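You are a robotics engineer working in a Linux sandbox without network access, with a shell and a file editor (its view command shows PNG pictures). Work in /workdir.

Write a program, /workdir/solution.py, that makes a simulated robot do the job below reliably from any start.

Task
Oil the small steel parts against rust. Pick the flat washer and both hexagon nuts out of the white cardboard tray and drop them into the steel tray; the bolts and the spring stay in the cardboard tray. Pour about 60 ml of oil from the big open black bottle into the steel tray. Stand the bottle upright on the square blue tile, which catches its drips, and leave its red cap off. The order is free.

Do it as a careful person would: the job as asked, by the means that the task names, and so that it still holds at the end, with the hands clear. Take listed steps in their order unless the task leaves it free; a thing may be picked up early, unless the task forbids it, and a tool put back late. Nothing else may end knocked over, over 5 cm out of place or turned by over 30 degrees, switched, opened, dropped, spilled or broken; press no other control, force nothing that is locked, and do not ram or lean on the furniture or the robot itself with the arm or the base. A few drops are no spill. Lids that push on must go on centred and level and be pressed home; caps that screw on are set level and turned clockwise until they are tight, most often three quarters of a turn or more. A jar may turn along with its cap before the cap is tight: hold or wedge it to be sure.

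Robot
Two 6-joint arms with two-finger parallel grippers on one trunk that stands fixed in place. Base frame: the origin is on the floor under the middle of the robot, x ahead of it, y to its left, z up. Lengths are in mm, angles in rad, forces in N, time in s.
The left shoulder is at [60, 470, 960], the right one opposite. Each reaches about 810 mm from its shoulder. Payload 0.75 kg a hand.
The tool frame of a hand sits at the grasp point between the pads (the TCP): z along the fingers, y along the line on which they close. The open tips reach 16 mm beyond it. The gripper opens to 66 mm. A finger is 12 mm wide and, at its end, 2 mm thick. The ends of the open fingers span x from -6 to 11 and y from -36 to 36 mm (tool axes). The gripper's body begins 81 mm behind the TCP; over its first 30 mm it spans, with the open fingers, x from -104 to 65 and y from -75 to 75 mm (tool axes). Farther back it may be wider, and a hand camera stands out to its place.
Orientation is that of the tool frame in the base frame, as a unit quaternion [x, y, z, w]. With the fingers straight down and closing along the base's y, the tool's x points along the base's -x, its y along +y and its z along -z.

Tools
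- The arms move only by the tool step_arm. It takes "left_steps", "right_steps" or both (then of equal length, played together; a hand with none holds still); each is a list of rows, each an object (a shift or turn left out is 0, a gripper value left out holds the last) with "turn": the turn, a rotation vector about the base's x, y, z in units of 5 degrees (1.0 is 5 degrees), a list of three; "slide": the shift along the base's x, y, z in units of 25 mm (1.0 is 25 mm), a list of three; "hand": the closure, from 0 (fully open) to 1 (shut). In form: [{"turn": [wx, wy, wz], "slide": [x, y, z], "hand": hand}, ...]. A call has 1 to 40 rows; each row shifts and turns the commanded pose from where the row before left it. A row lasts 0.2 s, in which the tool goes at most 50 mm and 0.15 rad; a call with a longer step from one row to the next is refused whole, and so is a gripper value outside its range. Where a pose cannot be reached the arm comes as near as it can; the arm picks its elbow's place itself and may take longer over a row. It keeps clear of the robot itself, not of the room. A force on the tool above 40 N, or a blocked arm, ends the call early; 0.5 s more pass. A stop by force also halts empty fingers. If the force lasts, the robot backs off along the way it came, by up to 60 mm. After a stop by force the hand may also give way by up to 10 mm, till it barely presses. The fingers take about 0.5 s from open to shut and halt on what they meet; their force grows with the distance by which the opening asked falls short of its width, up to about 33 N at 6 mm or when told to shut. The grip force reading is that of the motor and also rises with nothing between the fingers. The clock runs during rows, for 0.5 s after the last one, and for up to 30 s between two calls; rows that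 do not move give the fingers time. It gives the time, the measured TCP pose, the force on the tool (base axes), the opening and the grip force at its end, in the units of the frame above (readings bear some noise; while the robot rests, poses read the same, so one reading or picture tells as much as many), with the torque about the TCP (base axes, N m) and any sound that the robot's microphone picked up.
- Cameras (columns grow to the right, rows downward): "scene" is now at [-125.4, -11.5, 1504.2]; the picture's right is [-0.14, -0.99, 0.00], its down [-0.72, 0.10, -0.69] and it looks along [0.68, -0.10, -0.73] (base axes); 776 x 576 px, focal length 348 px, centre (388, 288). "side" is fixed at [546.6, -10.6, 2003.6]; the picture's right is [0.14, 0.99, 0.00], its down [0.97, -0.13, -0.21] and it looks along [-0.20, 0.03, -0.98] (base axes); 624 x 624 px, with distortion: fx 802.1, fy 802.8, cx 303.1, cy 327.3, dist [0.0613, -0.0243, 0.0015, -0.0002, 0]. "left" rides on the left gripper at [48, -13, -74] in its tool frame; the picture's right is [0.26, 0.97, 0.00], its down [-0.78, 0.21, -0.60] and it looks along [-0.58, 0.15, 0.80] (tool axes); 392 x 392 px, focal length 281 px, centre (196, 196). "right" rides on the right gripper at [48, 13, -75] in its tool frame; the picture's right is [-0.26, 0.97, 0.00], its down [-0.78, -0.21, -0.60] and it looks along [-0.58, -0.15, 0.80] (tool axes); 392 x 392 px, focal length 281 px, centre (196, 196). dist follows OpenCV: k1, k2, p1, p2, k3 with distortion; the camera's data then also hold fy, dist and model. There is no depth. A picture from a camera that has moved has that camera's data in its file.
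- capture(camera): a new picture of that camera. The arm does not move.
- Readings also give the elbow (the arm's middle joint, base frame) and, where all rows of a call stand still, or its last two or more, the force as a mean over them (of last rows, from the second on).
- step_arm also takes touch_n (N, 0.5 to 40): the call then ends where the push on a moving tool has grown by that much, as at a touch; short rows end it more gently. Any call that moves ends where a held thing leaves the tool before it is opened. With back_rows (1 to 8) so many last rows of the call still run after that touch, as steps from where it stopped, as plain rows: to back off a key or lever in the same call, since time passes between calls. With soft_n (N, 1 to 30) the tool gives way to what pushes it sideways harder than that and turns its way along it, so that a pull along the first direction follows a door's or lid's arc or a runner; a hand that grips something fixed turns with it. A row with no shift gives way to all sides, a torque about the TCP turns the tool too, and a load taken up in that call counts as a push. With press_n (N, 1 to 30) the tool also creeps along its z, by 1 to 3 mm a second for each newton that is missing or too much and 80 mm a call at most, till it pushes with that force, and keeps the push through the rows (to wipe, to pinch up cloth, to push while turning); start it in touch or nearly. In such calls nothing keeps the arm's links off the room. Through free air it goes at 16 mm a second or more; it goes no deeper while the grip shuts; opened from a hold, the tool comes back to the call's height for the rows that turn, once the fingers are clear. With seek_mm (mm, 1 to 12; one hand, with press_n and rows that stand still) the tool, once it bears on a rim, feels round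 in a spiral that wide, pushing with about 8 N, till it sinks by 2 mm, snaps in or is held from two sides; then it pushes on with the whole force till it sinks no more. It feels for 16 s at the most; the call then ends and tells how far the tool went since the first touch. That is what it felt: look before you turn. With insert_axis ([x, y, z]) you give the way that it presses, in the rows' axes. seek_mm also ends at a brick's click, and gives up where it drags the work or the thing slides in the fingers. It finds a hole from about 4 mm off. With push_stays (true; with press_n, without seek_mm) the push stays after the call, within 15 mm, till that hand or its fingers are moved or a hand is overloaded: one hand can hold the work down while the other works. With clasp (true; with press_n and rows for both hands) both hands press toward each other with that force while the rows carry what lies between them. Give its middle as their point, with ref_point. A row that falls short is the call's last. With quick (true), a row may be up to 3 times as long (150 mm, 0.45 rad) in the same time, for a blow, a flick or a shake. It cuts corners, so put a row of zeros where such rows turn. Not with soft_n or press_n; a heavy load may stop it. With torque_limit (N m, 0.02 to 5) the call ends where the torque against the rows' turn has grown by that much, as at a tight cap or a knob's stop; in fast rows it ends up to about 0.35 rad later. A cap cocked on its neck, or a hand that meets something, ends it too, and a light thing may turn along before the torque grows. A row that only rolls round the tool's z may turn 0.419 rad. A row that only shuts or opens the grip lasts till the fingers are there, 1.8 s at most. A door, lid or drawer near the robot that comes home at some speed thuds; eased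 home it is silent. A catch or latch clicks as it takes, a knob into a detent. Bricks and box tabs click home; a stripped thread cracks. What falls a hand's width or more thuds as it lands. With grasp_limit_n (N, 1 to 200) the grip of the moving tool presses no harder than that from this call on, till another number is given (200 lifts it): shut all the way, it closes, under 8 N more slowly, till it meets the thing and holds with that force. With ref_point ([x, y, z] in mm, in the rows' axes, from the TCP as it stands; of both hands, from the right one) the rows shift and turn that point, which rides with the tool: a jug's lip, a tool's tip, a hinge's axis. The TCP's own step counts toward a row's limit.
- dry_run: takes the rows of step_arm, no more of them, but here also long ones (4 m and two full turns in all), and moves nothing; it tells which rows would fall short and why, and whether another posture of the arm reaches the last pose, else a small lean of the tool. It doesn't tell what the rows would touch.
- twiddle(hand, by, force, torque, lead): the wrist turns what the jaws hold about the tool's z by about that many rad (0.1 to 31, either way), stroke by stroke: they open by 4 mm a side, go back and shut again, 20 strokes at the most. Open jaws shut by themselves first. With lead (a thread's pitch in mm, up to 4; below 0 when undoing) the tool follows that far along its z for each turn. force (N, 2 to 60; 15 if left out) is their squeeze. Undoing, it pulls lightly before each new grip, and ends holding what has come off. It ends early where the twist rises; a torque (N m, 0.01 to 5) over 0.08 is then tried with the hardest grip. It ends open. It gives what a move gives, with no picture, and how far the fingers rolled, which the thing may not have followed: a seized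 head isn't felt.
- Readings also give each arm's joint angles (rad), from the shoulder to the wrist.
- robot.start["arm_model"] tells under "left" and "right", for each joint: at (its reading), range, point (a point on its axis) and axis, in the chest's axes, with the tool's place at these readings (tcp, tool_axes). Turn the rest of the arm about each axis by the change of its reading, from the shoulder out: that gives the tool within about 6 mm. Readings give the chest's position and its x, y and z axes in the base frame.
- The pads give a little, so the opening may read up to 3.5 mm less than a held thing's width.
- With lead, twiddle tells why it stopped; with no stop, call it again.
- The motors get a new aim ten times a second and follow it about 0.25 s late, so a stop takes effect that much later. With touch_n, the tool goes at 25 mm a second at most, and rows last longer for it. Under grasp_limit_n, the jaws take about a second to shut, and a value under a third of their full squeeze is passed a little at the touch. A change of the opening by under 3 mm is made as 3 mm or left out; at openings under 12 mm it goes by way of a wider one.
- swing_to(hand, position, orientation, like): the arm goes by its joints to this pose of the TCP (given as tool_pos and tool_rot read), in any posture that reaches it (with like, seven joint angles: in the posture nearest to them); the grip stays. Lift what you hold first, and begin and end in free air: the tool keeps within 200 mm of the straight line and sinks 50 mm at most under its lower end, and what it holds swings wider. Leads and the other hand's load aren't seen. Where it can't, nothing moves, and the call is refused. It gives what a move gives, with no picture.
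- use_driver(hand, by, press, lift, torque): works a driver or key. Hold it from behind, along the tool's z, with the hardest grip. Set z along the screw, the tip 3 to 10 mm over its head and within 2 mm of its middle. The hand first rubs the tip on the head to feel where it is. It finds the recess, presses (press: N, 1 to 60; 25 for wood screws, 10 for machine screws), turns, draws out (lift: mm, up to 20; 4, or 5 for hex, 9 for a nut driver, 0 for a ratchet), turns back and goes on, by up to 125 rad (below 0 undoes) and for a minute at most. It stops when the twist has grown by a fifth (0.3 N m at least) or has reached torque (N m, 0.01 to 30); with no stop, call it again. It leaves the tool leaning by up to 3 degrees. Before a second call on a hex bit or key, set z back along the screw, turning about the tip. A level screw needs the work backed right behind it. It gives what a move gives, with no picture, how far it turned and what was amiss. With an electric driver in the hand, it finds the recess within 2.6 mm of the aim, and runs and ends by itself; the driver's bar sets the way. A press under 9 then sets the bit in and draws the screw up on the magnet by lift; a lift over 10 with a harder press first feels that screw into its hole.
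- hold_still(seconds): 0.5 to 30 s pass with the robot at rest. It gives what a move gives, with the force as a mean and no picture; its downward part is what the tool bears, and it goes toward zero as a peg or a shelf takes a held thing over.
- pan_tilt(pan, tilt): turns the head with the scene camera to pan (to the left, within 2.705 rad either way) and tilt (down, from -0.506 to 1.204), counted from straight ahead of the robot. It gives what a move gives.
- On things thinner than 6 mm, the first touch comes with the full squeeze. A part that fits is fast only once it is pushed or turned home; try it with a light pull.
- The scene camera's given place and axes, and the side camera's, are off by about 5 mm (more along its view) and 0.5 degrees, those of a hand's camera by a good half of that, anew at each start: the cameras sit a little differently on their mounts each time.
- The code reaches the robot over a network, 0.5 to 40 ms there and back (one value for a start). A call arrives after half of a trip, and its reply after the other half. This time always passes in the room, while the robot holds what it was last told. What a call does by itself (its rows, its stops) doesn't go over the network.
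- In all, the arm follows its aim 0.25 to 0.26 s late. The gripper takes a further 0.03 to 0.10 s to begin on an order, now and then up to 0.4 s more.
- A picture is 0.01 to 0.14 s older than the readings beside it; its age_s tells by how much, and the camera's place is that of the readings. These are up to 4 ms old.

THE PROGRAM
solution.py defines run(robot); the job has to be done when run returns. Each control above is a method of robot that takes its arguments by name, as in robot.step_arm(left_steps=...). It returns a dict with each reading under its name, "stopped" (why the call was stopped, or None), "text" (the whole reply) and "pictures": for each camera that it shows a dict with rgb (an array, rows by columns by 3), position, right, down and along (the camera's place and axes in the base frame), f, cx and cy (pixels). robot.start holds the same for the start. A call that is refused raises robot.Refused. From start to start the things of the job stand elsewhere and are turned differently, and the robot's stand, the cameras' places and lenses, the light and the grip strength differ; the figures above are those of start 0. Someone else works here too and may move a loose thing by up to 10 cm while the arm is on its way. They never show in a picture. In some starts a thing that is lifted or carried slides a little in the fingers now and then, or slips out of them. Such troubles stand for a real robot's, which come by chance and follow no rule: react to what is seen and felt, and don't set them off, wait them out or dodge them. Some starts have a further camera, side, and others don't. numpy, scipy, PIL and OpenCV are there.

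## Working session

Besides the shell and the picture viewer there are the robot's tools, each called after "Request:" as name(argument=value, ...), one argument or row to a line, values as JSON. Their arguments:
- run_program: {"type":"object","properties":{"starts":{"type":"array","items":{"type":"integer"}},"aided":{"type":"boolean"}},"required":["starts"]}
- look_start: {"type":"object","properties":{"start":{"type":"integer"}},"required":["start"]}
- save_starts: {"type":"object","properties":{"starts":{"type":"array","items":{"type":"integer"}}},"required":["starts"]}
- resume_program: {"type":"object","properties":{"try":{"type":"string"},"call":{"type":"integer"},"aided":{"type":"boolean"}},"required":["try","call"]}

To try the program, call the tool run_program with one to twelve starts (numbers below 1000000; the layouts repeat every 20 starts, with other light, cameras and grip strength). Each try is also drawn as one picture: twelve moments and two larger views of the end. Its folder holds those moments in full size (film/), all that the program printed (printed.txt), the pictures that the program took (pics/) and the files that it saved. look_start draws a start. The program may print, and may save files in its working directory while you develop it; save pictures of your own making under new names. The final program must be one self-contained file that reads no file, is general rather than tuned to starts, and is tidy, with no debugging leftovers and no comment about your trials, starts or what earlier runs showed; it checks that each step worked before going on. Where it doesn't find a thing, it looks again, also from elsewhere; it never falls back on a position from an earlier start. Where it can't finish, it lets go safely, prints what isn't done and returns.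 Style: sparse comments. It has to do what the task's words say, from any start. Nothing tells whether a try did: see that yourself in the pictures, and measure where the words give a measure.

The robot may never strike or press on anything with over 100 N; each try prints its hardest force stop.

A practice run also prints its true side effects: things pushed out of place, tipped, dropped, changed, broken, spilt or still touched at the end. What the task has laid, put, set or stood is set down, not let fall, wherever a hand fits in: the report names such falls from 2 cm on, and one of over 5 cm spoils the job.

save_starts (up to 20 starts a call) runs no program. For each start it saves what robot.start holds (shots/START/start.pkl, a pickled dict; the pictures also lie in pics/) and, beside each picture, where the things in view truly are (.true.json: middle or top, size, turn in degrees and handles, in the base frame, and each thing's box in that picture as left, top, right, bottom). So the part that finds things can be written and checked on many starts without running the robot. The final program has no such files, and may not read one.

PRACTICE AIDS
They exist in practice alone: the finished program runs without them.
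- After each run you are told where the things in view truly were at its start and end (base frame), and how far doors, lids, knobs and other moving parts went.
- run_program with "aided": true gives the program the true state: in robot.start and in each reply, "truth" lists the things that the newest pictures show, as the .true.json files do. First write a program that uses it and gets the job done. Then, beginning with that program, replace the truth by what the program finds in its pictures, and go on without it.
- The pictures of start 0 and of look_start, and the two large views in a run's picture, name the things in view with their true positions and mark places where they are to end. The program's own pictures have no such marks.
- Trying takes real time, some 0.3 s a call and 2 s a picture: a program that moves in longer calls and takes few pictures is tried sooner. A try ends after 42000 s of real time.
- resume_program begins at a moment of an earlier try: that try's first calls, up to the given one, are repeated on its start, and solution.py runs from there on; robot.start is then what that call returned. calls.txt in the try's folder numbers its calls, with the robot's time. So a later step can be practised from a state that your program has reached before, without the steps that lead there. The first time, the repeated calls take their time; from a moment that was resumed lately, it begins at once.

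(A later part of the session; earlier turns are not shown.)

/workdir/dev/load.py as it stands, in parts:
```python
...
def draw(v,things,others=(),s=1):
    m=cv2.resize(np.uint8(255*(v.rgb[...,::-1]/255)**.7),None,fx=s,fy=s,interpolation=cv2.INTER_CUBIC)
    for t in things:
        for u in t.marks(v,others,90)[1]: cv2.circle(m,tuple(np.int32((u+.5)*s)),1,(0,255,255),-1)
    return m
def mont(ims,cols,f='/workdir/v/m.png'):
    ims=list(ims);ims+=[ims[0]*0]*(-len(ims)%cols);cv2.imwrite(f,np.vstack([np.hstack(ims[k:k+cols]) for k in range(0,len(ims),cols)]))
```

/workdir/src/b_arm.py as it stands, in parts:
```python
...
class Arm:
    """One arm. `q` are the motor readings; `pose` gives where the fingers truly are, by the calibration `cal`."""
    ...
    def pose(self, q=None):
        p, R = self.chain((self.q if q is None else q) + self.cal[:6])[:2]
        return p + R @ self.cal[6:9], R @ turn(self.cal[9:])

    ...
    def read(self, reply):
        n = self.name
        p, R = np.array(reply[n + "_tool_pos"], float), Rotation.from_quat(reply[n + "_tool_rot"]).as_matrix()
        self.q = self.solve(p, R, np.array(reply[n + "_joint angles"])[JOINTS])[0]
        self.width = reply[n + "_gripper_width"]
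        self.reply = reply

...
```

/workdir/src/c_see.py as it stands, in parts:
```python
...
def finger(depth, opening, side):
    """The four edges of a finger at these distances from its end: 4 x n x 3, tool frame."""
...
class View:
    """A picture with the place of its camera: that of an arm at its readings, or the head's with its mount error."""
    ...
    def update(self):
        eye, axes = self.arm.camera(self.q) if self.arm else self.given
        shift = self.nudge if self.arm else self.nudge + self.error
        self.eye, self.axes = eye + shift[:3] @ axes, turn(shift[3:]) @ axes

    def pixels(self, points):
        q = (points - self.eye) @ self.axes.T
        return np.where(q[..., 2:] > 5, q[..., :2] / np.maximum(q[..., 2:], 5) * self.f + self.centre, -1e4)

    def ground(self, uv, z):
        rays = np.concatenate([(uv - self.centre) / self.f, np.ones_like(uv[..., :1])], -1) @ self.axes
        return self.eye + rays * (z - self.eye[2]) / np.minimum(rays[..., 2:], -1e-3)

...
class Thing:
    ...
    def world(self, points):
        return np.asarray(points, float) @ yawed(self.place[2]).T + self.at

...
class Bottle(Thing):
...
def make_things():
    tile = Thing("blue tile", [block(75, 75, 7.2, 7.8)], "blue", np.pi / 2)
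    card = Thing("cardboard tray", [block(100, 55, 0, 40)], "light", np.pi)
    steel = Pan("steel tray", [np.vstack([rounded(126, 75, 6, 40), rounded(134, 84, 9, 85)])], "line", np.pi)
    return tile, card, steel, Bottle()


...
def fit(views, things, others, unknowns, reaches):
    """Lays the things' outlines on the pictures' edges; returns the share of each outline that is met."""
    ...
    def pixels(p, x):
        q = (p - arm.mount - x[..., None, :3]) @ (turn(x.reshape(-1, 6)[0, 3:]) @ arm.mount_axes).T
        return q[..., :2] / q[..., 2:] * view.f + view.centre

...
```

Request:
run_program(
  starts=[0,3,4,8],
  aided=true,
)

```text
start 0: the program ran to its end; ended at 92 s after 42 calls; force stops 0; side effects: none; picture: runs/011_start0/film.png
truly, at the start (base frame, mm): M10 washer middle [370.0, 179.0, 915.0], turned -83.0 degrees; steel parts tray middle [540.0, 130.0, 973.0], turned 180.0 degrees; M10 nut middle [347.0, 101.0, 918.0], turned -85.0 degrees; M10 nut middle [363.0, 209.0, 918.0], turned -86.0 degrees; motor oil bottle middle [543.0, -85.0, 1021.0], turned -148.0 degrees; wall tile middle [367.0, -124.0, 914.0], turned 12.0 degrees; front catch of the bit case middle [417.0, 388.0, 1166.0], turned to -0.0 degrees (shut 0.0, open 80.0); M8 x 40 bolt middle [337.0, 193.0, 921.0], turned -80.0 degrees; M8 x 40 bolt middle [345.0, 139.0, 921.0], turned -80.0 degrees; 30 mm spring middle [369.0, 143.0, 921.0], turned -88.0 degrees; cardboard parts tray middle [380.0, 130.0, 930.0], turned -84.0 degrees; bit case lid middle [500.0, 359.0, 1033.0], turned to -0.0 degrees (shut 0.0, open 88.0); M6 x 20 bolt middle [349.0, 70.0, 920.0], turned -81.0 degrees; M8 x 30 bolt middle [503.0, 179.0, 962.0], turned 177.0 degrees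; lid middle [450.0, 310.0, 921.0], turned -180.0 degrees; rear catch of the bit case middle [583.0, 388.0, 1166.0], turned to -0.0 degrees (shut 0.0, open 80.0)
truly, at the end (base frame, mm): M10 washer middle [370.0, 178.0, 915.0], turned -83.0 degrees; steel parts tray middle [555.0, 90.0, 973.0], turned -167.0 degrees; M10 nut middle [347.0, 101.0, 918.0], turned -85.0 degrees; M10 nut middle [363.0, 209.0, 918.0], turned -86.0 degrees; motor oil bottle middle [543.0, -85.0, 1021.0], turned -148.0 degrees; wall tile middle [367.0, -124.0, 914.0], turned 12.0 degrees; 30 mm spring middle [369.0, 143.0, 921.0], turned -88.0 degrees; cardboard parts tray middle [380.0, 130.0, 930.0], turned -84.0 degrees; M8 x 40 bolt middle [345.0, 139.0, 921.0], turned -80.0 degrees; M8 x 40 bolt middle [337.0, 193.0, 921.0], turned -80.0 degrees; M8 x 30 bolt middle [508.0, 130.0, 962.0], turned -170.0 degrees; M6 x 20 bolt middle [349.0, 70.0, 920.0], turned -81.0 degrees; 42 mm ball bearing middle [554.0, 124.0, 961.0], turned -170.0 degrees; lid middle [450.0, 310.0, 921.0], turned -180.0 degrees; bit case lid middle [500.0, 359.0, 1033.0], turned to -0.0 degrees (shut 0.0, open 88.0); bit case middle [500.0, 424.0, 1052.0], turned -90.0 degrees
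truly, parts that move: front catch of the bit case turns from 0 (shut) to 80 (open) degrees: -0 at the start, -0 to -0 on the way, -0 at the end; bit case lid turns from 0 (shut) to 88 (open) degrees: -0 at the start, -0 to -0 on the way, -0 at the end; rear catch of the bit case turns from 0 (shut) to 80 (open) degrees: -0 at the start, -0 to -0 on the way, -0 at the end; far bench drawer slides from 0 (shut) to 416 (open) mm: 0 at the start, 0 to 0 on the way, 0 at the end; stickered bench drawer slides from 0 (shut) to 416 (open) mm: 0 at the start, 0 to 0 on the way, 0 at the end

start 3: the program ran to its end; ended at 95 s after 45 calls; force stops 0; side effects: none; picture: runs/011_start3/film.png
truly, at the start (base frame, mm): M10 washer middle [320.0, 129.0, 915.0], turned -83.0 degrees; steel parts tray middle [490.0, 80.0, 973.0], turned 180.0 degrees; M10 nut middle [313.0, 159.0, 918.0], turned -86.0 degrees; motor oil bottle middle [511.0, -106.0, 1021.0], turned -72.0 degrees; wall tile middle [346.0, -198.0, 914.0], turned 169.0 degrees; front catch of the bit case middle [367.0, 338.0, 1166.0], turned to -0.0 degrees (shut 0.0, open 80.0); bit case middle [450.0, 374.0, 1052.0], turned -90.0 degrees; oil filter middle [350.0, 590.0, 945.0], turned -180.0 degrees; bit case lid middle [450.0, 309.0, 1033.0], turned to -0.0 degrees (shut 0.0, open 88.0); rear catch of the bit case middle [533.0, 338.0, 1166.0], turned to -0.0 degrees (shut 0.0, open 80.0); planter trough middle [548.0, -470.0, 985.0], turned -90.0 degrees; threadlock bottle middle [350.0, 700.0, 945.0], turned -180.0 degrees; lid middle [400.0, 260.0, 921.0], turned -180.0 degrees; brake pad middle [470.0, 647.0, 915.0], turned -180.0 degrees; M8 x 30 bolt middle [453.0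, 129.0, 962.0], turned 177.0 degrees; grease tin middle [350.0, 850.0, 957.0], turned -180.0 degrees
truly, at the end (base frame, mm): M10 washer middle [320.0, 129.0, 915.0], turned -83.0 degrees; steel parts tray middle [505.0, 44.0, 973.0], turned -168.0 degrees; M10 nut middle [297.0, 51.0, 918.0], turned -85.0 degrees; M10 nut middle [313.0, 159.0, 918.0], turned -86.0 degrees; motor oil bottle middle [511.0, -106.0, 1021.0], turned -72.0 degrees; wall tile middle [346.0, -198.0, 914.0], turned 169.0 degrees; 30 mm spring middle [319.0, 93.0, 921.0], turned -88.0 degrees; cardboard parts tray middle [330.0, 80.0, 930.0], turned -84.0 degrees; M8 x 40 bolt middle [295.0, 89.0, 921.0], turned -80.0 degrees; M8 x 40 bolt middle [287.0, 143.0, 921.0], turned -80.0 degrees; M8 x 30 bolt middle [459.0, 85.0, 962.0], turned -171.0 degrees; M6 x 20 bolt middle [299.0, 20.0, 920.0], turned -81.0 degrees; 42 mm ball bearing middle [505.0, 78.0, 961.0], turned -171.0 degrees; front catch of the bit case middle [367.0, 338.0, 1166.0], turned to -0.0 degrees (shut 0.0, open 80.0); bit case lid middle [450.0, 309.0, 1033.0], turned to -0.0 degrees (shut 0.0, open 88.0); lid middle [400.0, 260.0, 921.0], turned -180.0 degrees
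truly, parts that move: front catch of the bit case turns from 0 (shut) to 80 (open) degrees: -0 at the start, -0 to -0 on the way, -0 at the end; bit case lid turns from 0 (shut) to 88 (open) degrees: -0 at the start, -0 to -0 on the way, -0 at the end; rear catch of the bit case turns from 0 (shut) to 80 (open) degrees: -0 at the start, -0 to -0 on the way, -0 at the end; far bench drawer slides from 0 (shut) to 416 (open) mm: 0 at the start, 0 to 0 on the way, 0 at the end; stickered bench drawer slides from 0 (shut) to 416 (open) mm: 0 at the start, 0 to 0 on the way, 0 at the end

start 4: the program ran to its end; ended at 109 s after 54 calls; force stops 0; side effects: none; picture: runs/011_start4/film.png
truly, at the start (base frame, mm): M10 washer middle [320.0, 179.0, 915.0], turned -83.0 degrees; steel parts tray middle [490.0, 130.0, 973.0], turned 180.0 degrees; M10 nut middle [297.0, 101.0, 918.0], turned -85.0 degrees; M10 nut middle [313.0, 209.0, 918.0], turned -86.0 degrees; motor oil bottle middle [537.0, -149.0, 1021.0], turned -31.0 degrees; wall tile middle [327.0, -161.0, 914.0], turned 4.0 degrees; front catch of the bit case middle [367.0, 388.0, 1166.0], turned to -0.0 degrees (shut 0.0, open 80.0); M8 x 40 bolt middle [295.0, 139.0, 921.0], turned -80.0 degrees; 30 mm spring middle [319.0, 143.0, 921.0], turned -88.0 degrees; M8 x 40 bolt middle [287.0, 193.0, 921.0], turned -80.0 degrees; cardboard parts tray middle [330.0, 130.0, 930.0], turned -84.0 degrees; M6 x 20 bolt middle [299.0, 70.0, 920.0], turned -81.0 degrees; planter trough middle [548.0, -420.0, 985.0], turned -90.0 degrees; M8 x 30 bolt middle [453.0, 179.0, 962.0], turned 177.0 degrees; bit case lid middle [450.0, 359.0, 1033.0], turned to -0.0 degrees (shut 0.0, open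 88.0); 42 mm ball bearing middle [497.0, 163.0, 961.0], turned 177.0 degrees
truly, at the end (base frame, mm): M10 washer middle [320.0, 179.0, 915.0], turned -83.0 degrees; steel parts tray middle [490.0, 130.0, 973.0], turned 180.0 degrees; M10 nut middle [313.0, 209.0, 918.0], turned -86.0 degrees; motor oil bottle middle [537.0, -149.0, 1021.0], turned -31.0 degrees; wall tile middle [327.0, -161.0, 914.0], turned 4.0 degrees; front catch of the bit case middle [367.0, 388.0, 1166.0], turned to -0.0 degrees (shut 0.0, open 80.0); planter trough middle [548.0, -420.0, 985.0], turned -90.0 degrees; bit case lid middle [450.0, 359.0, 1033.0], turned to -0.0 degrees (shut 0.0, open 88.0); bit case middle [450.0, 424.0, 1052.0], turned -90.0 degrees; far bench drawer middle [436.0, -200.0, 776.0], slid to 0.0 (shut 0.0, open 416.0); rear catch of the bit case middle [533.0, 388.0, 1166.0], turned to -0.0 degrees (shut 0.0, open 80.0); M8 x 40 bolt middle [287.0, 193.0, 921.0], turned -80.0 degrees; lid middle [400.0, 310.0, 921.0], turned -180.0 degrees; M8 x 40 bolt middle [295.0, 139.0, 921.0], turned -80.0 degrees; 30 mm spring middle [319.0, 143.0, 921.0], turned -88.0 degrees; bag of spares middle [752.0, -429.0, 1039.0], turned -90.0 degrees
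truly, parts that move: front catch of the bit case turns from 0 (shut) to 80 (open) degrees: -0 at the start, -0 to -0 on the way, -0 at the end; bit case lid turns from 0 (shut) to 88 (open) degrees: -0 at the start, -0 to -0 on the way, -0 at the end; rear catch of the bit case turns from 0 (shut) to 80 (open) degrees: -0 at the start, -0 to -0 on the way, -0 at the end; far bench drawer slides from 0 (shut) to 416 (open) mm: 0 at the start, 0 to 0 on the way, 0 at the end; stickered bench drawer slides from 0 (shut) to 416 (open) mm: 0 at the start, 0 to 0 on the way, 0 at the end

start 8: the program ran to its end; ended at 98 s after 45 calls; force stops 0; side effects: none; picture: runs/011_start8/film.png
truly, at the start (base frame, mm): M10 washer middle [320.0, 129.0, 915.0], turned -83.0 degrees; steel parts tray middle [490.0, 80.0, 973.0], turned 180.0 degrees; M10 nut middle [297.0, 51.0, 918.0], turned -85.0 degrees; M10 nut middle [313.0, 159.0, 918.0], turned -86.0 degrees; motor oil bottle middle [513.0, -154.0, 1021.0], turned -72.0 degrees; wall tile middle [353.0, -182.0, 914.0], turned -179.0 degrees; front catch of the bit case middle [367.0, 338.0, 1166.0], turned to -0.0 degrees (shut 0.0, open 80.0); bit case middle [450.0, 374.0, 1052.0], turned -90.0 degrees; oil filter middle [350.0, 590.0, 945.0], turned -180.0 degrees; bit case lid middle [450.0, 309.0, 1033.0], turned to -0.0 degrees (shut 0.0, open 88.0); rear catch of the bit case middle [533.0, 338.0, 1166.0], turned to -0.0 degrees (shut 0.0, open 80.0); planter trough middle [548.0, -470.0, 985.0], turned -90.0 degrees; threadlock bottle middle [350.0, 700.0, 945.0], turned -180.0 degrees; lid middle [400.0, 260.0, 921.0], turned -180.0 degrees; brake pad middle [470.0, 647.0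, 915.0], turned -180.0 degrees; M8 x 40 bolt middle [287.0, 143.0, 921.0], turned -80.0 degrees
truly, at the end (base frame, mm): M10 washer middle [320.0, 128.0, 915.0], turned -83.0 degrees; steel parts tray middle [503.0, 41.0, 973.0], turned -167.0 degrees; M10 nut middle [297.0, 51.0, 918.0], turned -85.0 degrees; M10 nut middle [313.0, 159.0, 918.0], turned -86.0 degrees; motor oil bottle middle [513.0, -154.0, 1021.0], turned -72.0 degrees; wall tile middle [353.0, -182.0, 914.0], turned -179.0 degrees; 30 mm spring middle [319.0, 93.0, 921.0], turned -88.0 degrees; cardboard parts tray middle [330.0, 80.0, 930.0], turned -84.0 degrees; M8 x 40 bolt middle [295.0, 88.0, 921.0], turned -80.0 degrees; M8 x 40 bolt middle [287.0, 143.0, 921.0], turned -80.0 degrees; M8 x 30 bolt middle [457.0, 81.0, 962.0], turned -170.0 degrees; M6 x 20 bolt middle [299.0, 20.0, 920.0], turned -81.0 degrees; 42 mm ball bearing middle [503.0, 75.0, 961.0], turned -170.0 degrees; front catch of the bit case middle [367.0, 338.0, 1166.0], turned to -0.0 degrees (shut 0.0, open 80.0); bit case lid middle [450.0, 309.0, 1033.0], turned to -0.0 degrees (shut 0.0, open 88.0); lid middle [400.0, 260.0, 921.0], turned -180.0 degrees
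truly, parts that move: front catch of the bit case turns from 0 (shut) to 80 (open) degrees: -0 at the start, -0 to -0 on the way, -0 at the end; bit case lid turns from 0 (shut) to 88 (open) degrees: -0 at the start, -0 to -0 on the way, -0 at the end; rear catch of the bit case turns from 0 (shut) to 80 (open) degrees: -0 at the start, -0 to -0 on the way, -0 at the end; far bench drawer slides from 0 (shut) to 416 (open) mm: 0 at the start, 0 to 0 on the way, 0 at the end; stickered bench drawer slides from 0 (shut) to 416 (open) mm: 0 at the start, 0 to 0 on the way, 0 at the end
```

```bash
cd /workdir && for s in 0 3 4 8; do cut -c1-250 runs/011_start$s/out.txt; done
cat >> dev/load.py <<'E'
def logof(d):
    L=pickle.load(open(glob.glob(f'/workdir/runs/{d}/log.pkl')[0],'rb'));A={}
    for n,dd in L['arms'].items(): A[n]=Arm.__new__(Arm);A[n].__dict__.update(dd)
    T=make_things()
    for t,p in zip(T,L['places']): t.place[:]=p
    V=[]
    for r in L['views']:
        pic=dict(rgb=r['rgb'],f=r['f'],cx=r['centre'][0]+.5,cy=r['centre'][1]+.5)
        if r['cam']=='scene':
            pic.update(position=r['given'][0],right=r['given'][1][0],down=r['given'][1][1],along=r['given'][1][2]);v=View(pic,error=L['head_error'])
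        else:
            a=A[r['cam']];a.q,a.width=r['q'],r['opening'];v=View(pic,a)
        v.tag,v.cam,v.clock,v.places,v.qs=r['tag'],r['cam'],r['clock'],r['places'],r['qs'];V.append(v)
    return A,T,V,L
E
python3 - <<'E'
exec(open('/workdir/dev/load.py').read())
A,T,V,L=logof('011_start0')
mont([draw(v,T,T) for v in V if v.arm],4)
E
```

```text
met [[0.98, 0.96, 1.0, 1.0, 1.0, 1.0, 1.0, 0.0, 1.0, 1.0, 0.93], [0.89, 0.82, 0.95, 0.97, 1.0, 0.95, 0.9, 0.97, 0.98, 1.0, 0.99]]
left [ 2.   0.6 -0.3 -3.8 -1.5  3.8] [-0.3 -0.1 -1.4] [-0.3 -0.1 -0. ] [ 50.8 -13.7 -83.3]
right [-0.5  0.4 -0.6  0.6  1.8 -0.7] [0.2 0.1 0.5] [ 0.2 -0.1 -0. ] [ 46.8  11.9 -72.7]
[ 2.3 -1.4 -2.8] [-0.  -0.6  0.1] [array([ 365. , -125.3,  101.9]), array([380.7, 129.3,  95.5]), array([536.5, 138.6, 180. ]), array([536.9, -75.5,  32.3])]
done     t=69.8 l p=[ 204.2  331.3 1257.8] err=[-1.8  4.6  3.3] [-0.7 -1.   0.6] F=[ 2.4 -1.   0.3] w=66.1 q=[0.8, -0.47, 1.33, -0.01, 2.05, 0.0] 
tray     t=81.6 l p=[ 371.   149.8 1029.4] err=[1.5 1.5 0.4] [ 0.1 -0.1 -0. ] F=[-7.4  4.9 -2.5] w=66.1 q=[0.61, 0.41, 1.16, 0.44, 1.78, 0.45] 
tray     t=87.1 l p=[371.7 180.6 981.6] err=[ 0.2 -0.   1.9] [-0.  0. -0.] F=[-8.5  4.3 -0.3] w=66.1 q=[0.55, 0.34, 1.42, 0.44, 1.59, 0.31] 
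tray     t=90.0 l p=[371.2  93.6 979.7] err=[-0.4  0.   0.4] [ 0.1  0.1 -0. ] F=[-14.5  13.9  -1.4] w=66.1 q=[0.7, 0.55, 1.08, 0.44, 1.67, 0.51] 
TROUBLE the left arm cannot reach [ 462.  165. 1114.]
met [[1.0, 1.0, 1.0, 1.0, 1.0, 1.0, 1.0, 0.0, 1.0, 1.0, 1.0], [0.87, 0.8, 0.84, 0.88, 1.0, 0.97, 0.96, 1.0, 0.98, 1.0, 1.0]]
left [-0.1  0.2 -0.2  0.6  0.7  1.1] [-0.1  0.5 -0.5] [-0.2  0.1 -0. ] [ 50.  -14.7 -72.2]
right [ 0.4  0.2 -0.2 -2.   1.5 -2.1] [-0.2  0.4  0.5] [ 0.5  0.1 -0. ] [ 45.9  12.6 -72.2]
[-0.7  0.9  9.8] [-0.1  0.3 -0.2] [array([ 342.6, -200.4,  -11.3]), array([326.9,  77.9,  95.9]), array([484.6,  75.5, 181.1]), array([ 506.5, -114. ,  102.3])]
done     t=70.0 l p=[ 193.5  333.5 1253.2] err=[-1.6  4.2  0.7] [-0.  -0.3  0.5] F=[ 5.2 -3.   5.9] w=66.1 q=[0.79, -0.46, 1.34, -0.0, 2.05, 0.0] 
tray     t=81.4 l p=[ 318.   100.1 1042. ] err=[-0.8  0.1  3. ] [-0.   0.1 -0.1] F=[-13.1  13.4  -7.6] w=66.1 q=[0.79, 0.39, 1.14, 0.39, 1.72, 0.65] 
tray     t=86.8 l p=[322.4 133.9 989. ] err=[ 1.9  1.1 -0.7] [ 0.1 -0.   0.4] F=[ 11.8 -11.5   1.9] w=66.1 q=[0.73, 0.31, 1.45, 0.38, 1.5, 0.5] 
tray     t=92.8 l p=[322.1  46.4 989.8] err=[1.5 1.1 0.3] [ 0.  -0.4 -0.2] F=[-13.4  14.5  -5.6] w=66.1 q=[0.87, 0.56, 1.04, 0.37, 1.62, 0.69] 
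TROUBLE the left arm cannot reach [ 409.  113. 1126.]
met [[1.0, 0.97, 1.0, 0.99, 1.0, 1.0, 0.88, 0.0, 0.99, 1.0, 1.0], [0.89, 0.51, 0.85, 0.14, 0.62, 0.95, 1.0, 1.02, 1.0, 1.0, 1.0]]
left [-0.1  0.1  0.5 -0.7 -0.8  1. ] [-0.2 -0.3 -1.7] [-0.3  0.1 -0. ] [ 45.1 -11.3 -73.6]
right [ 0.8 -0.   0.3 -1.  -2.7  1.1] [-1.1 -0.   0.9] [0.3 0.  0. ] [ 48.6   8.6 -75.8]
[-0.2 -1.1 -5.1] [0.1 0.2 0.2] [array([ 331.1, -158.8,    4.5]), array([332.3, 133.4,  96.4]), array([489.9, 130.6,   1. ]), array([ 537.9, -146.5,  148.7])]
done     t=71.3 l p=[ 197.9  329.9 1253.9] err=[-2.7  1.7  2.5] [-0.2  0.2  0.2] F=[ 6.3 -3.3  7.5] w=65.9 q=[0.8, -0.45, 1.32, 0.0, 2.06, 0.01] 
tray     t=82.6 l p=[ 318.1  154.2 1038.9] err=[-0.7  1.1 -1.2] [-0.1  0.1 -0. ] F=[ 2.7 -3.6  6.1] w=65.9 q=[0.71, 0.25, 1.36, 0.39, 1.7, 0.54] 
tray     t=88.2 l p=[320.2 186.4 991.5] err=[-0.3  0.6  0.7] [ 0.2 -0.2 -0.2] F=[-10.4   8.9  -1.6] w=65.9 q=[0.64, 0.19, 1.6, 0.38, 1.52, 0.4] 
tray     t=94.0 l p=[319.7  98.4 988.4] err=[-0.9  0.  -2. ] [ 0.1  0.4 -0. ] F=[ 12.9 -15.2   1.3] w=65.9 q=[0.8, 0.4, 1.29, 0.39, 1.58, 0.59] 
steel    t=97.6 l p=[ 409.1  167.7 1126.6] err=[ 0.2 -0.2  1.4] [ 0.2 -0.4 -0.2] F=[-17.8  12.4 -12.1] w=65.9 q=[0.63, 0.42, 0.75, 0.23, 1.94, 0.16] 
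bot      t=106.3 r p=[ 444.5 -261.8 1190. ] err=[ 0.2  5.1 -3.4] [-0.2  0.4 -0.1] F=[-11.5  -4.5  -7. ] w=65.9 q=[0.22, 0.14, 1.09, 0.63, 1.7, -0.21] 
bot      t=109.3 r p=[ 421.2 -226.1 1125.5] err=[ 3.7 -2.7 -0.9] [-0.2  0.5 -0.1] F=[14.7  5.3  7.2] w=65.9 q=[0.47, -0.18, 1.72, 0.33, 0.95, -0.3] 
met [[0.98, 0.99, 1.0, 1.0, 1.0, 1.0, 1.0, 0.48, 1.0, 1.0, 1.0], [0.97, 0.87, 0.88, 0.97, 0.96, 0.96, 0.98, 0.98, 0.95, 0.99, 0.99]]
left [-0.4  0.1 -0.3 -1.1  0.7  1.4] [ 0.   0.5 -0.5] [-0.1 -0.2 -0. ] [ 50.1 -14.  -75.3]
right [ 0.9  0.2 -0.1 -0.6 -2.8 -1.1] [-0.4  0.5  0.2] [ 0.5 -0.1 -0. ] [ 53.1  14.3 -72.9]
[-1.5  0.8 10.9] [0.2 0.7 0.6] [array([ 359.1, -178. ,   91.7]), array([332.8,  83.9,  96.8]), array([497.4,  76.6,   1.5]), array([ 521.9, -163.4,  102.1])]
done     t=72.5 l p=[ 197.   337.1 1258.9] err=[-1.9  2.7  5.7] [-0.6 -1.1  0.3] F=[ 2.5 -2.   3.1] w=65.9 q=[0.81, -0.46, 1.31, -0.01, 2.05, 0.01] 
tray     t=84.7 l p=[ 323.7  104.  1037.6] err=[-0.3 -0.8  1.2] [-0.4  0.1  0.4] F=[-14.4  15.6  -6.2] w=65.9 q=[0.78, 0.4, 1.16, 0.42, 1.71, 0.63] 
tray     t=90.3 l p=[325.2 138.8 987.9] err=[-0.7  1.4  0.8] [ 0.3 -0.  -0.2] F=[-13.4  13.1  -5.5] w=65.9 q=[0.73, 0.31, 1.45, 0.4, 1.51, 0.48] 
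tray     t=96.2 l p=[325.9  51.6 987. ] err=[0.1 1.6 0.1] [0.2 0.  0.1] F=[-4.4  4.1 -8.7] w=65.9 q=[0.86, 0.56, 1.05, 0.4, 1.62, 0.68] 
TROUBLE the left arm cannot reach [ 417.  117. 1125.]
```

View /workdir/v/m.png

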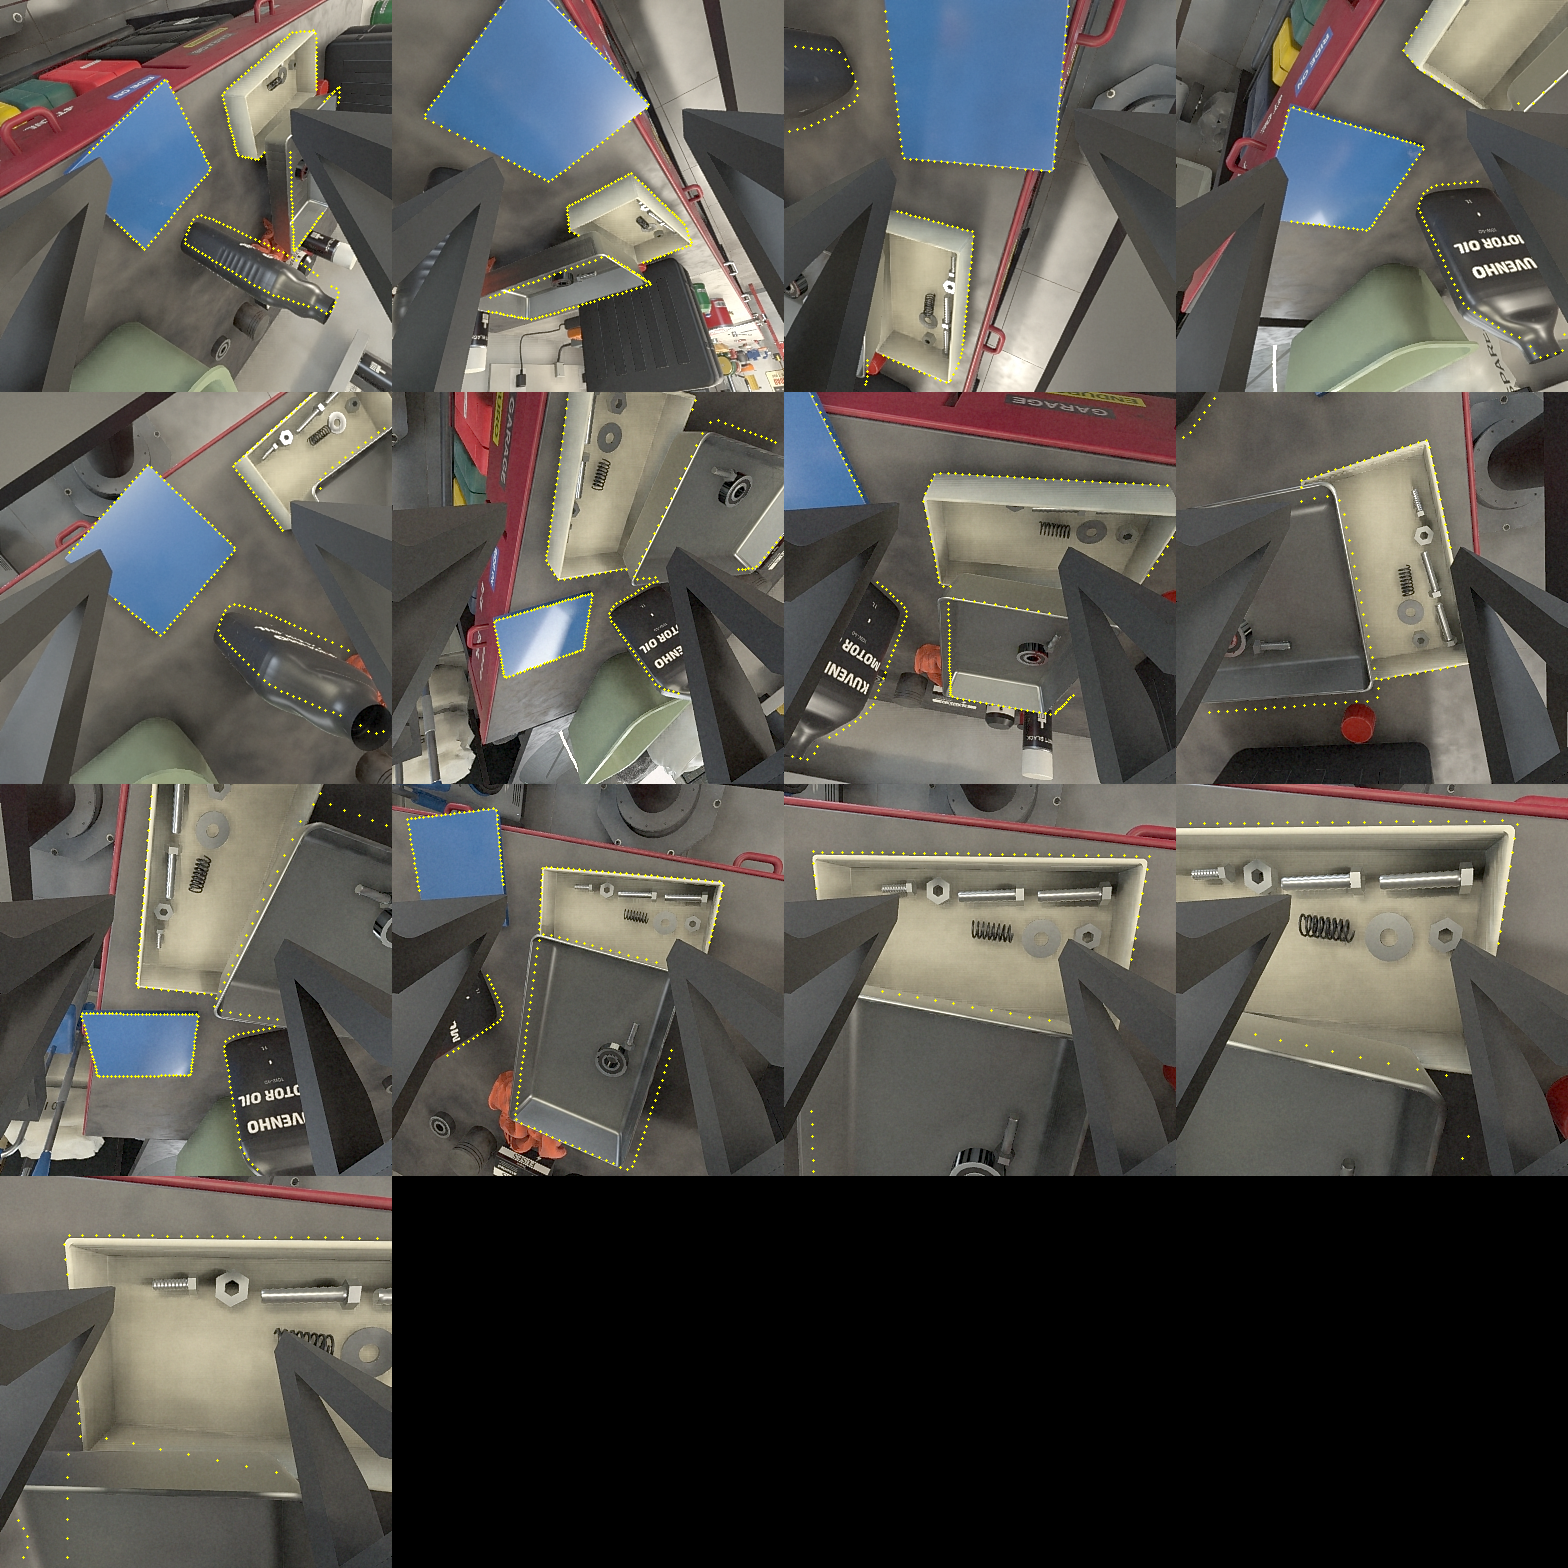

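```bash
cd /workdir && cat > dev/t6.py <<'E'
exec(open('/workdir/dev/load.py').read())
ims=[]
for s in (0,3,4,8):
    A,T,V,L=logof(f'011_start{s}');a=A['left'];card=T[1]
    for v in V:
        if v.cam!='left': continue
        pts=card.world([[-30,-15,4],[60,-15,4]]);uv=v.pixels(pts);p0=a.pose(v.q)[0]
        if v.tag=='tray' and len(ims)<99:
            m=draw(v,[card],T)
            for side in(-1,1):
                f=finger(np.arange(0,60,4),v.opening,side).reshape(-1,3);p,R=a.pose(v.q)
                for u in v.pixels(p+f@R.T): cv2.circle(m,tuple(np.int32(u+.5)),1,(0,0,255),-1)
            ims.append(m)
        met=fit([v],T[:2],T,[(v.nudge,0,[2,2,2,.005,.005,.005])],(7,4,2))
        print(s,v.tag,met[0],v.nudge[:3],np.degrees(v.nudge[3:]),(v.ground(uv,914)-pts)[:,:2].ravel())
mont(ims,3)
E
python3 dev/t6.py
```

```text
0  [1.   0.95] [-0.24  0.18 -0.32] [-0.02 -0.03 -0.04] [0.05 0.02 0.06 0.12]
0  [1.   0.99] [ 0.08  0.23 -0.98] [ 0.02 -0.03 -0.08] [0.18 0.41 0.29 0.8 ]
0  [0.   0.97] [-0.06  0.04 -0.05] [-0.    0.04 -0.09] [ 0.2  -0.02  0.35  0.02]
0  [1.   0.98] [-0.38  0.14 -0.02] [ 0.   -0.08 -0.06] [ 0.12 -0.16  0.11 -0.11]
0  [1. 1.] [-0.35 -0.26 -0.05] [ 0.03 -0.04 -0.03] [-0.01 -0.07  0.01 -0.06]
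0 tray [0. 1.] [ 0.33 -1.05 -0.43] [-0.08  0.01 -0.08] [-1.49  0.13 -1.35  0.16]
0 tray [0.   0.98] [ 0.15 -1.13 -0.7 ] [-0.08  0.05 -0.1 ] [-1.56 -0.34 -1.39 -0.13]
0 tray [0.   0.98] [-0.16 -0.96 -0.53] [ 0.02  0.03 -0.08] [-0.88 -0.33 -0.78 -0.16]
3  [1.   0.99] [-0.13  0.16  0.05] [-0.01 -0.02 -0.04] [ 0.13 -0.14  0.17 -0.1 ]
3  [1.   0.99] [-0.14  0.16 -0.75] [-0.02 -0.06  0.02] [-0.09  0.28 -0.17  0.51]
3  [0.   0.99] [-0.2   0.25 -0.15] [ 0.02  0.   -0.05] [0.28 0.28 0.34 0.38]
3  [1.   0.98] [-0.17  0.17  0.5 ] [ 0.01 -0.05 -0.02] [ 0.13 -0.34  0.12 -0.42]
3  [1. 1.] [-0.37 -0.5   0.41] [ 0.03 -0.03 -0.06] [-0.21 -0.21 -0.13 -0.3 ]
3 tray [0.   0.99] [-0.35 -0.19 -0.43] [-0.02  0.03  0.01] [-0.23 -0.58 -0.25 -0.41]
3 tray [0.   0.98] [-0.42 -0.48 -0.82] [-0.04  0.03 -0.04] [-0.57 -0.92 -0.55 -0.5 ]
3 tray [0.   0.98] [-0.85 -0.25 -0.53] [-0.01  0.02  0.07] [-0.16 -0.9  -0.29 -0.64]
4  [1.   0.95] [-0.84  0.79 -0.26] [-0.1  -0.14 -0.19] [ 0.52 -0.18  0.65  0.05]
4  [0.92 1.  ] [ 0.01 -0.2   0.12] [-0.02  0.04 -0.11] [-0.24 -0.18 -0.01 -0.22]
4  [0. 1.] [-0.14  0.14 -0.47] [0.03 0.02 0.01] [0.29 0.19 0.26 0.38]
4  [1. 1.] [-0.71  0.59  0.81] [-0.03 -0.11 -0.09] [ 0.08 -0.74  0.1  -0.81]
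4  [0.99 1.  ] [-0.65 -0.31 -0.38] [ 0.06 -0.07  0.01] [ 0.06 -0.19 -0.01 -0.08]
4 tray [0.   0.99] [ 0.61 -0.37 -0.16] [-0.03 -0.01 -0.1 ] [-0.66  0.6  -0.49  0.59]
4 tray [0.   0.98] [ 0.23 -0.11 -1.11] [-0.01 -0.   -0.04] [-0.25 -0.2  -0.24  0.34]
4 tray [0.   0.98] [ 0.33 -0.55 -0.09] [ 0.    0.03 -0.13] [-0.57  0.17 -0.35  0.15]
4 steel [0.4  0.28] [0.92 0.01 0.01] [ 0.02 -0.02 -0.06] [0.41 1.17 0.47 1.1 ]
8  [1.   0.96] [ 0.48 -0.16 -0.68] [ 0.    0.06 -0.  ] [0.07 0.34 0.13 0.49]
8  [1.   0.97] [-0.2   0.23 -0.35] [ 0.   -0.08  0.06] [ 0.12  0.22 -0.05  0.37]
8  [0.52 0.98] [-0.  -0.   0.1] [-0.02 -0.   -0.07] [-0.05 -0.05  0.05 -0.07]
8  [1.   0.94] [ 0.19 -0.23  0.16] [0.04 0.04 0.02] [-0.03 -0.03 -0.01 -0.09]
8  [1.   0.99] [-0.49 -0.06  0.07] [ 0.01 -0.07 -0.02] [ 0.04 -0.02  0.05 -0.03]
8 tray [0.   0.99] [-0.01 -0.36 -0.13] [-0.05  0.02 -0.07] [-0.58 -0.17 -0.46 -0.15]
8 tray [0.   0.94] [-0.18 -0.49 -0.41] [-0.04  0.04 -0.06] [-0.65 -0.51 -0.57 -0.33]
8 tray [0.   0.98] [-0.34 -0.31 -0.31] [-0.05  0.06 -0.07] [-0.37 -0.56 -0.26 -0.45]
```

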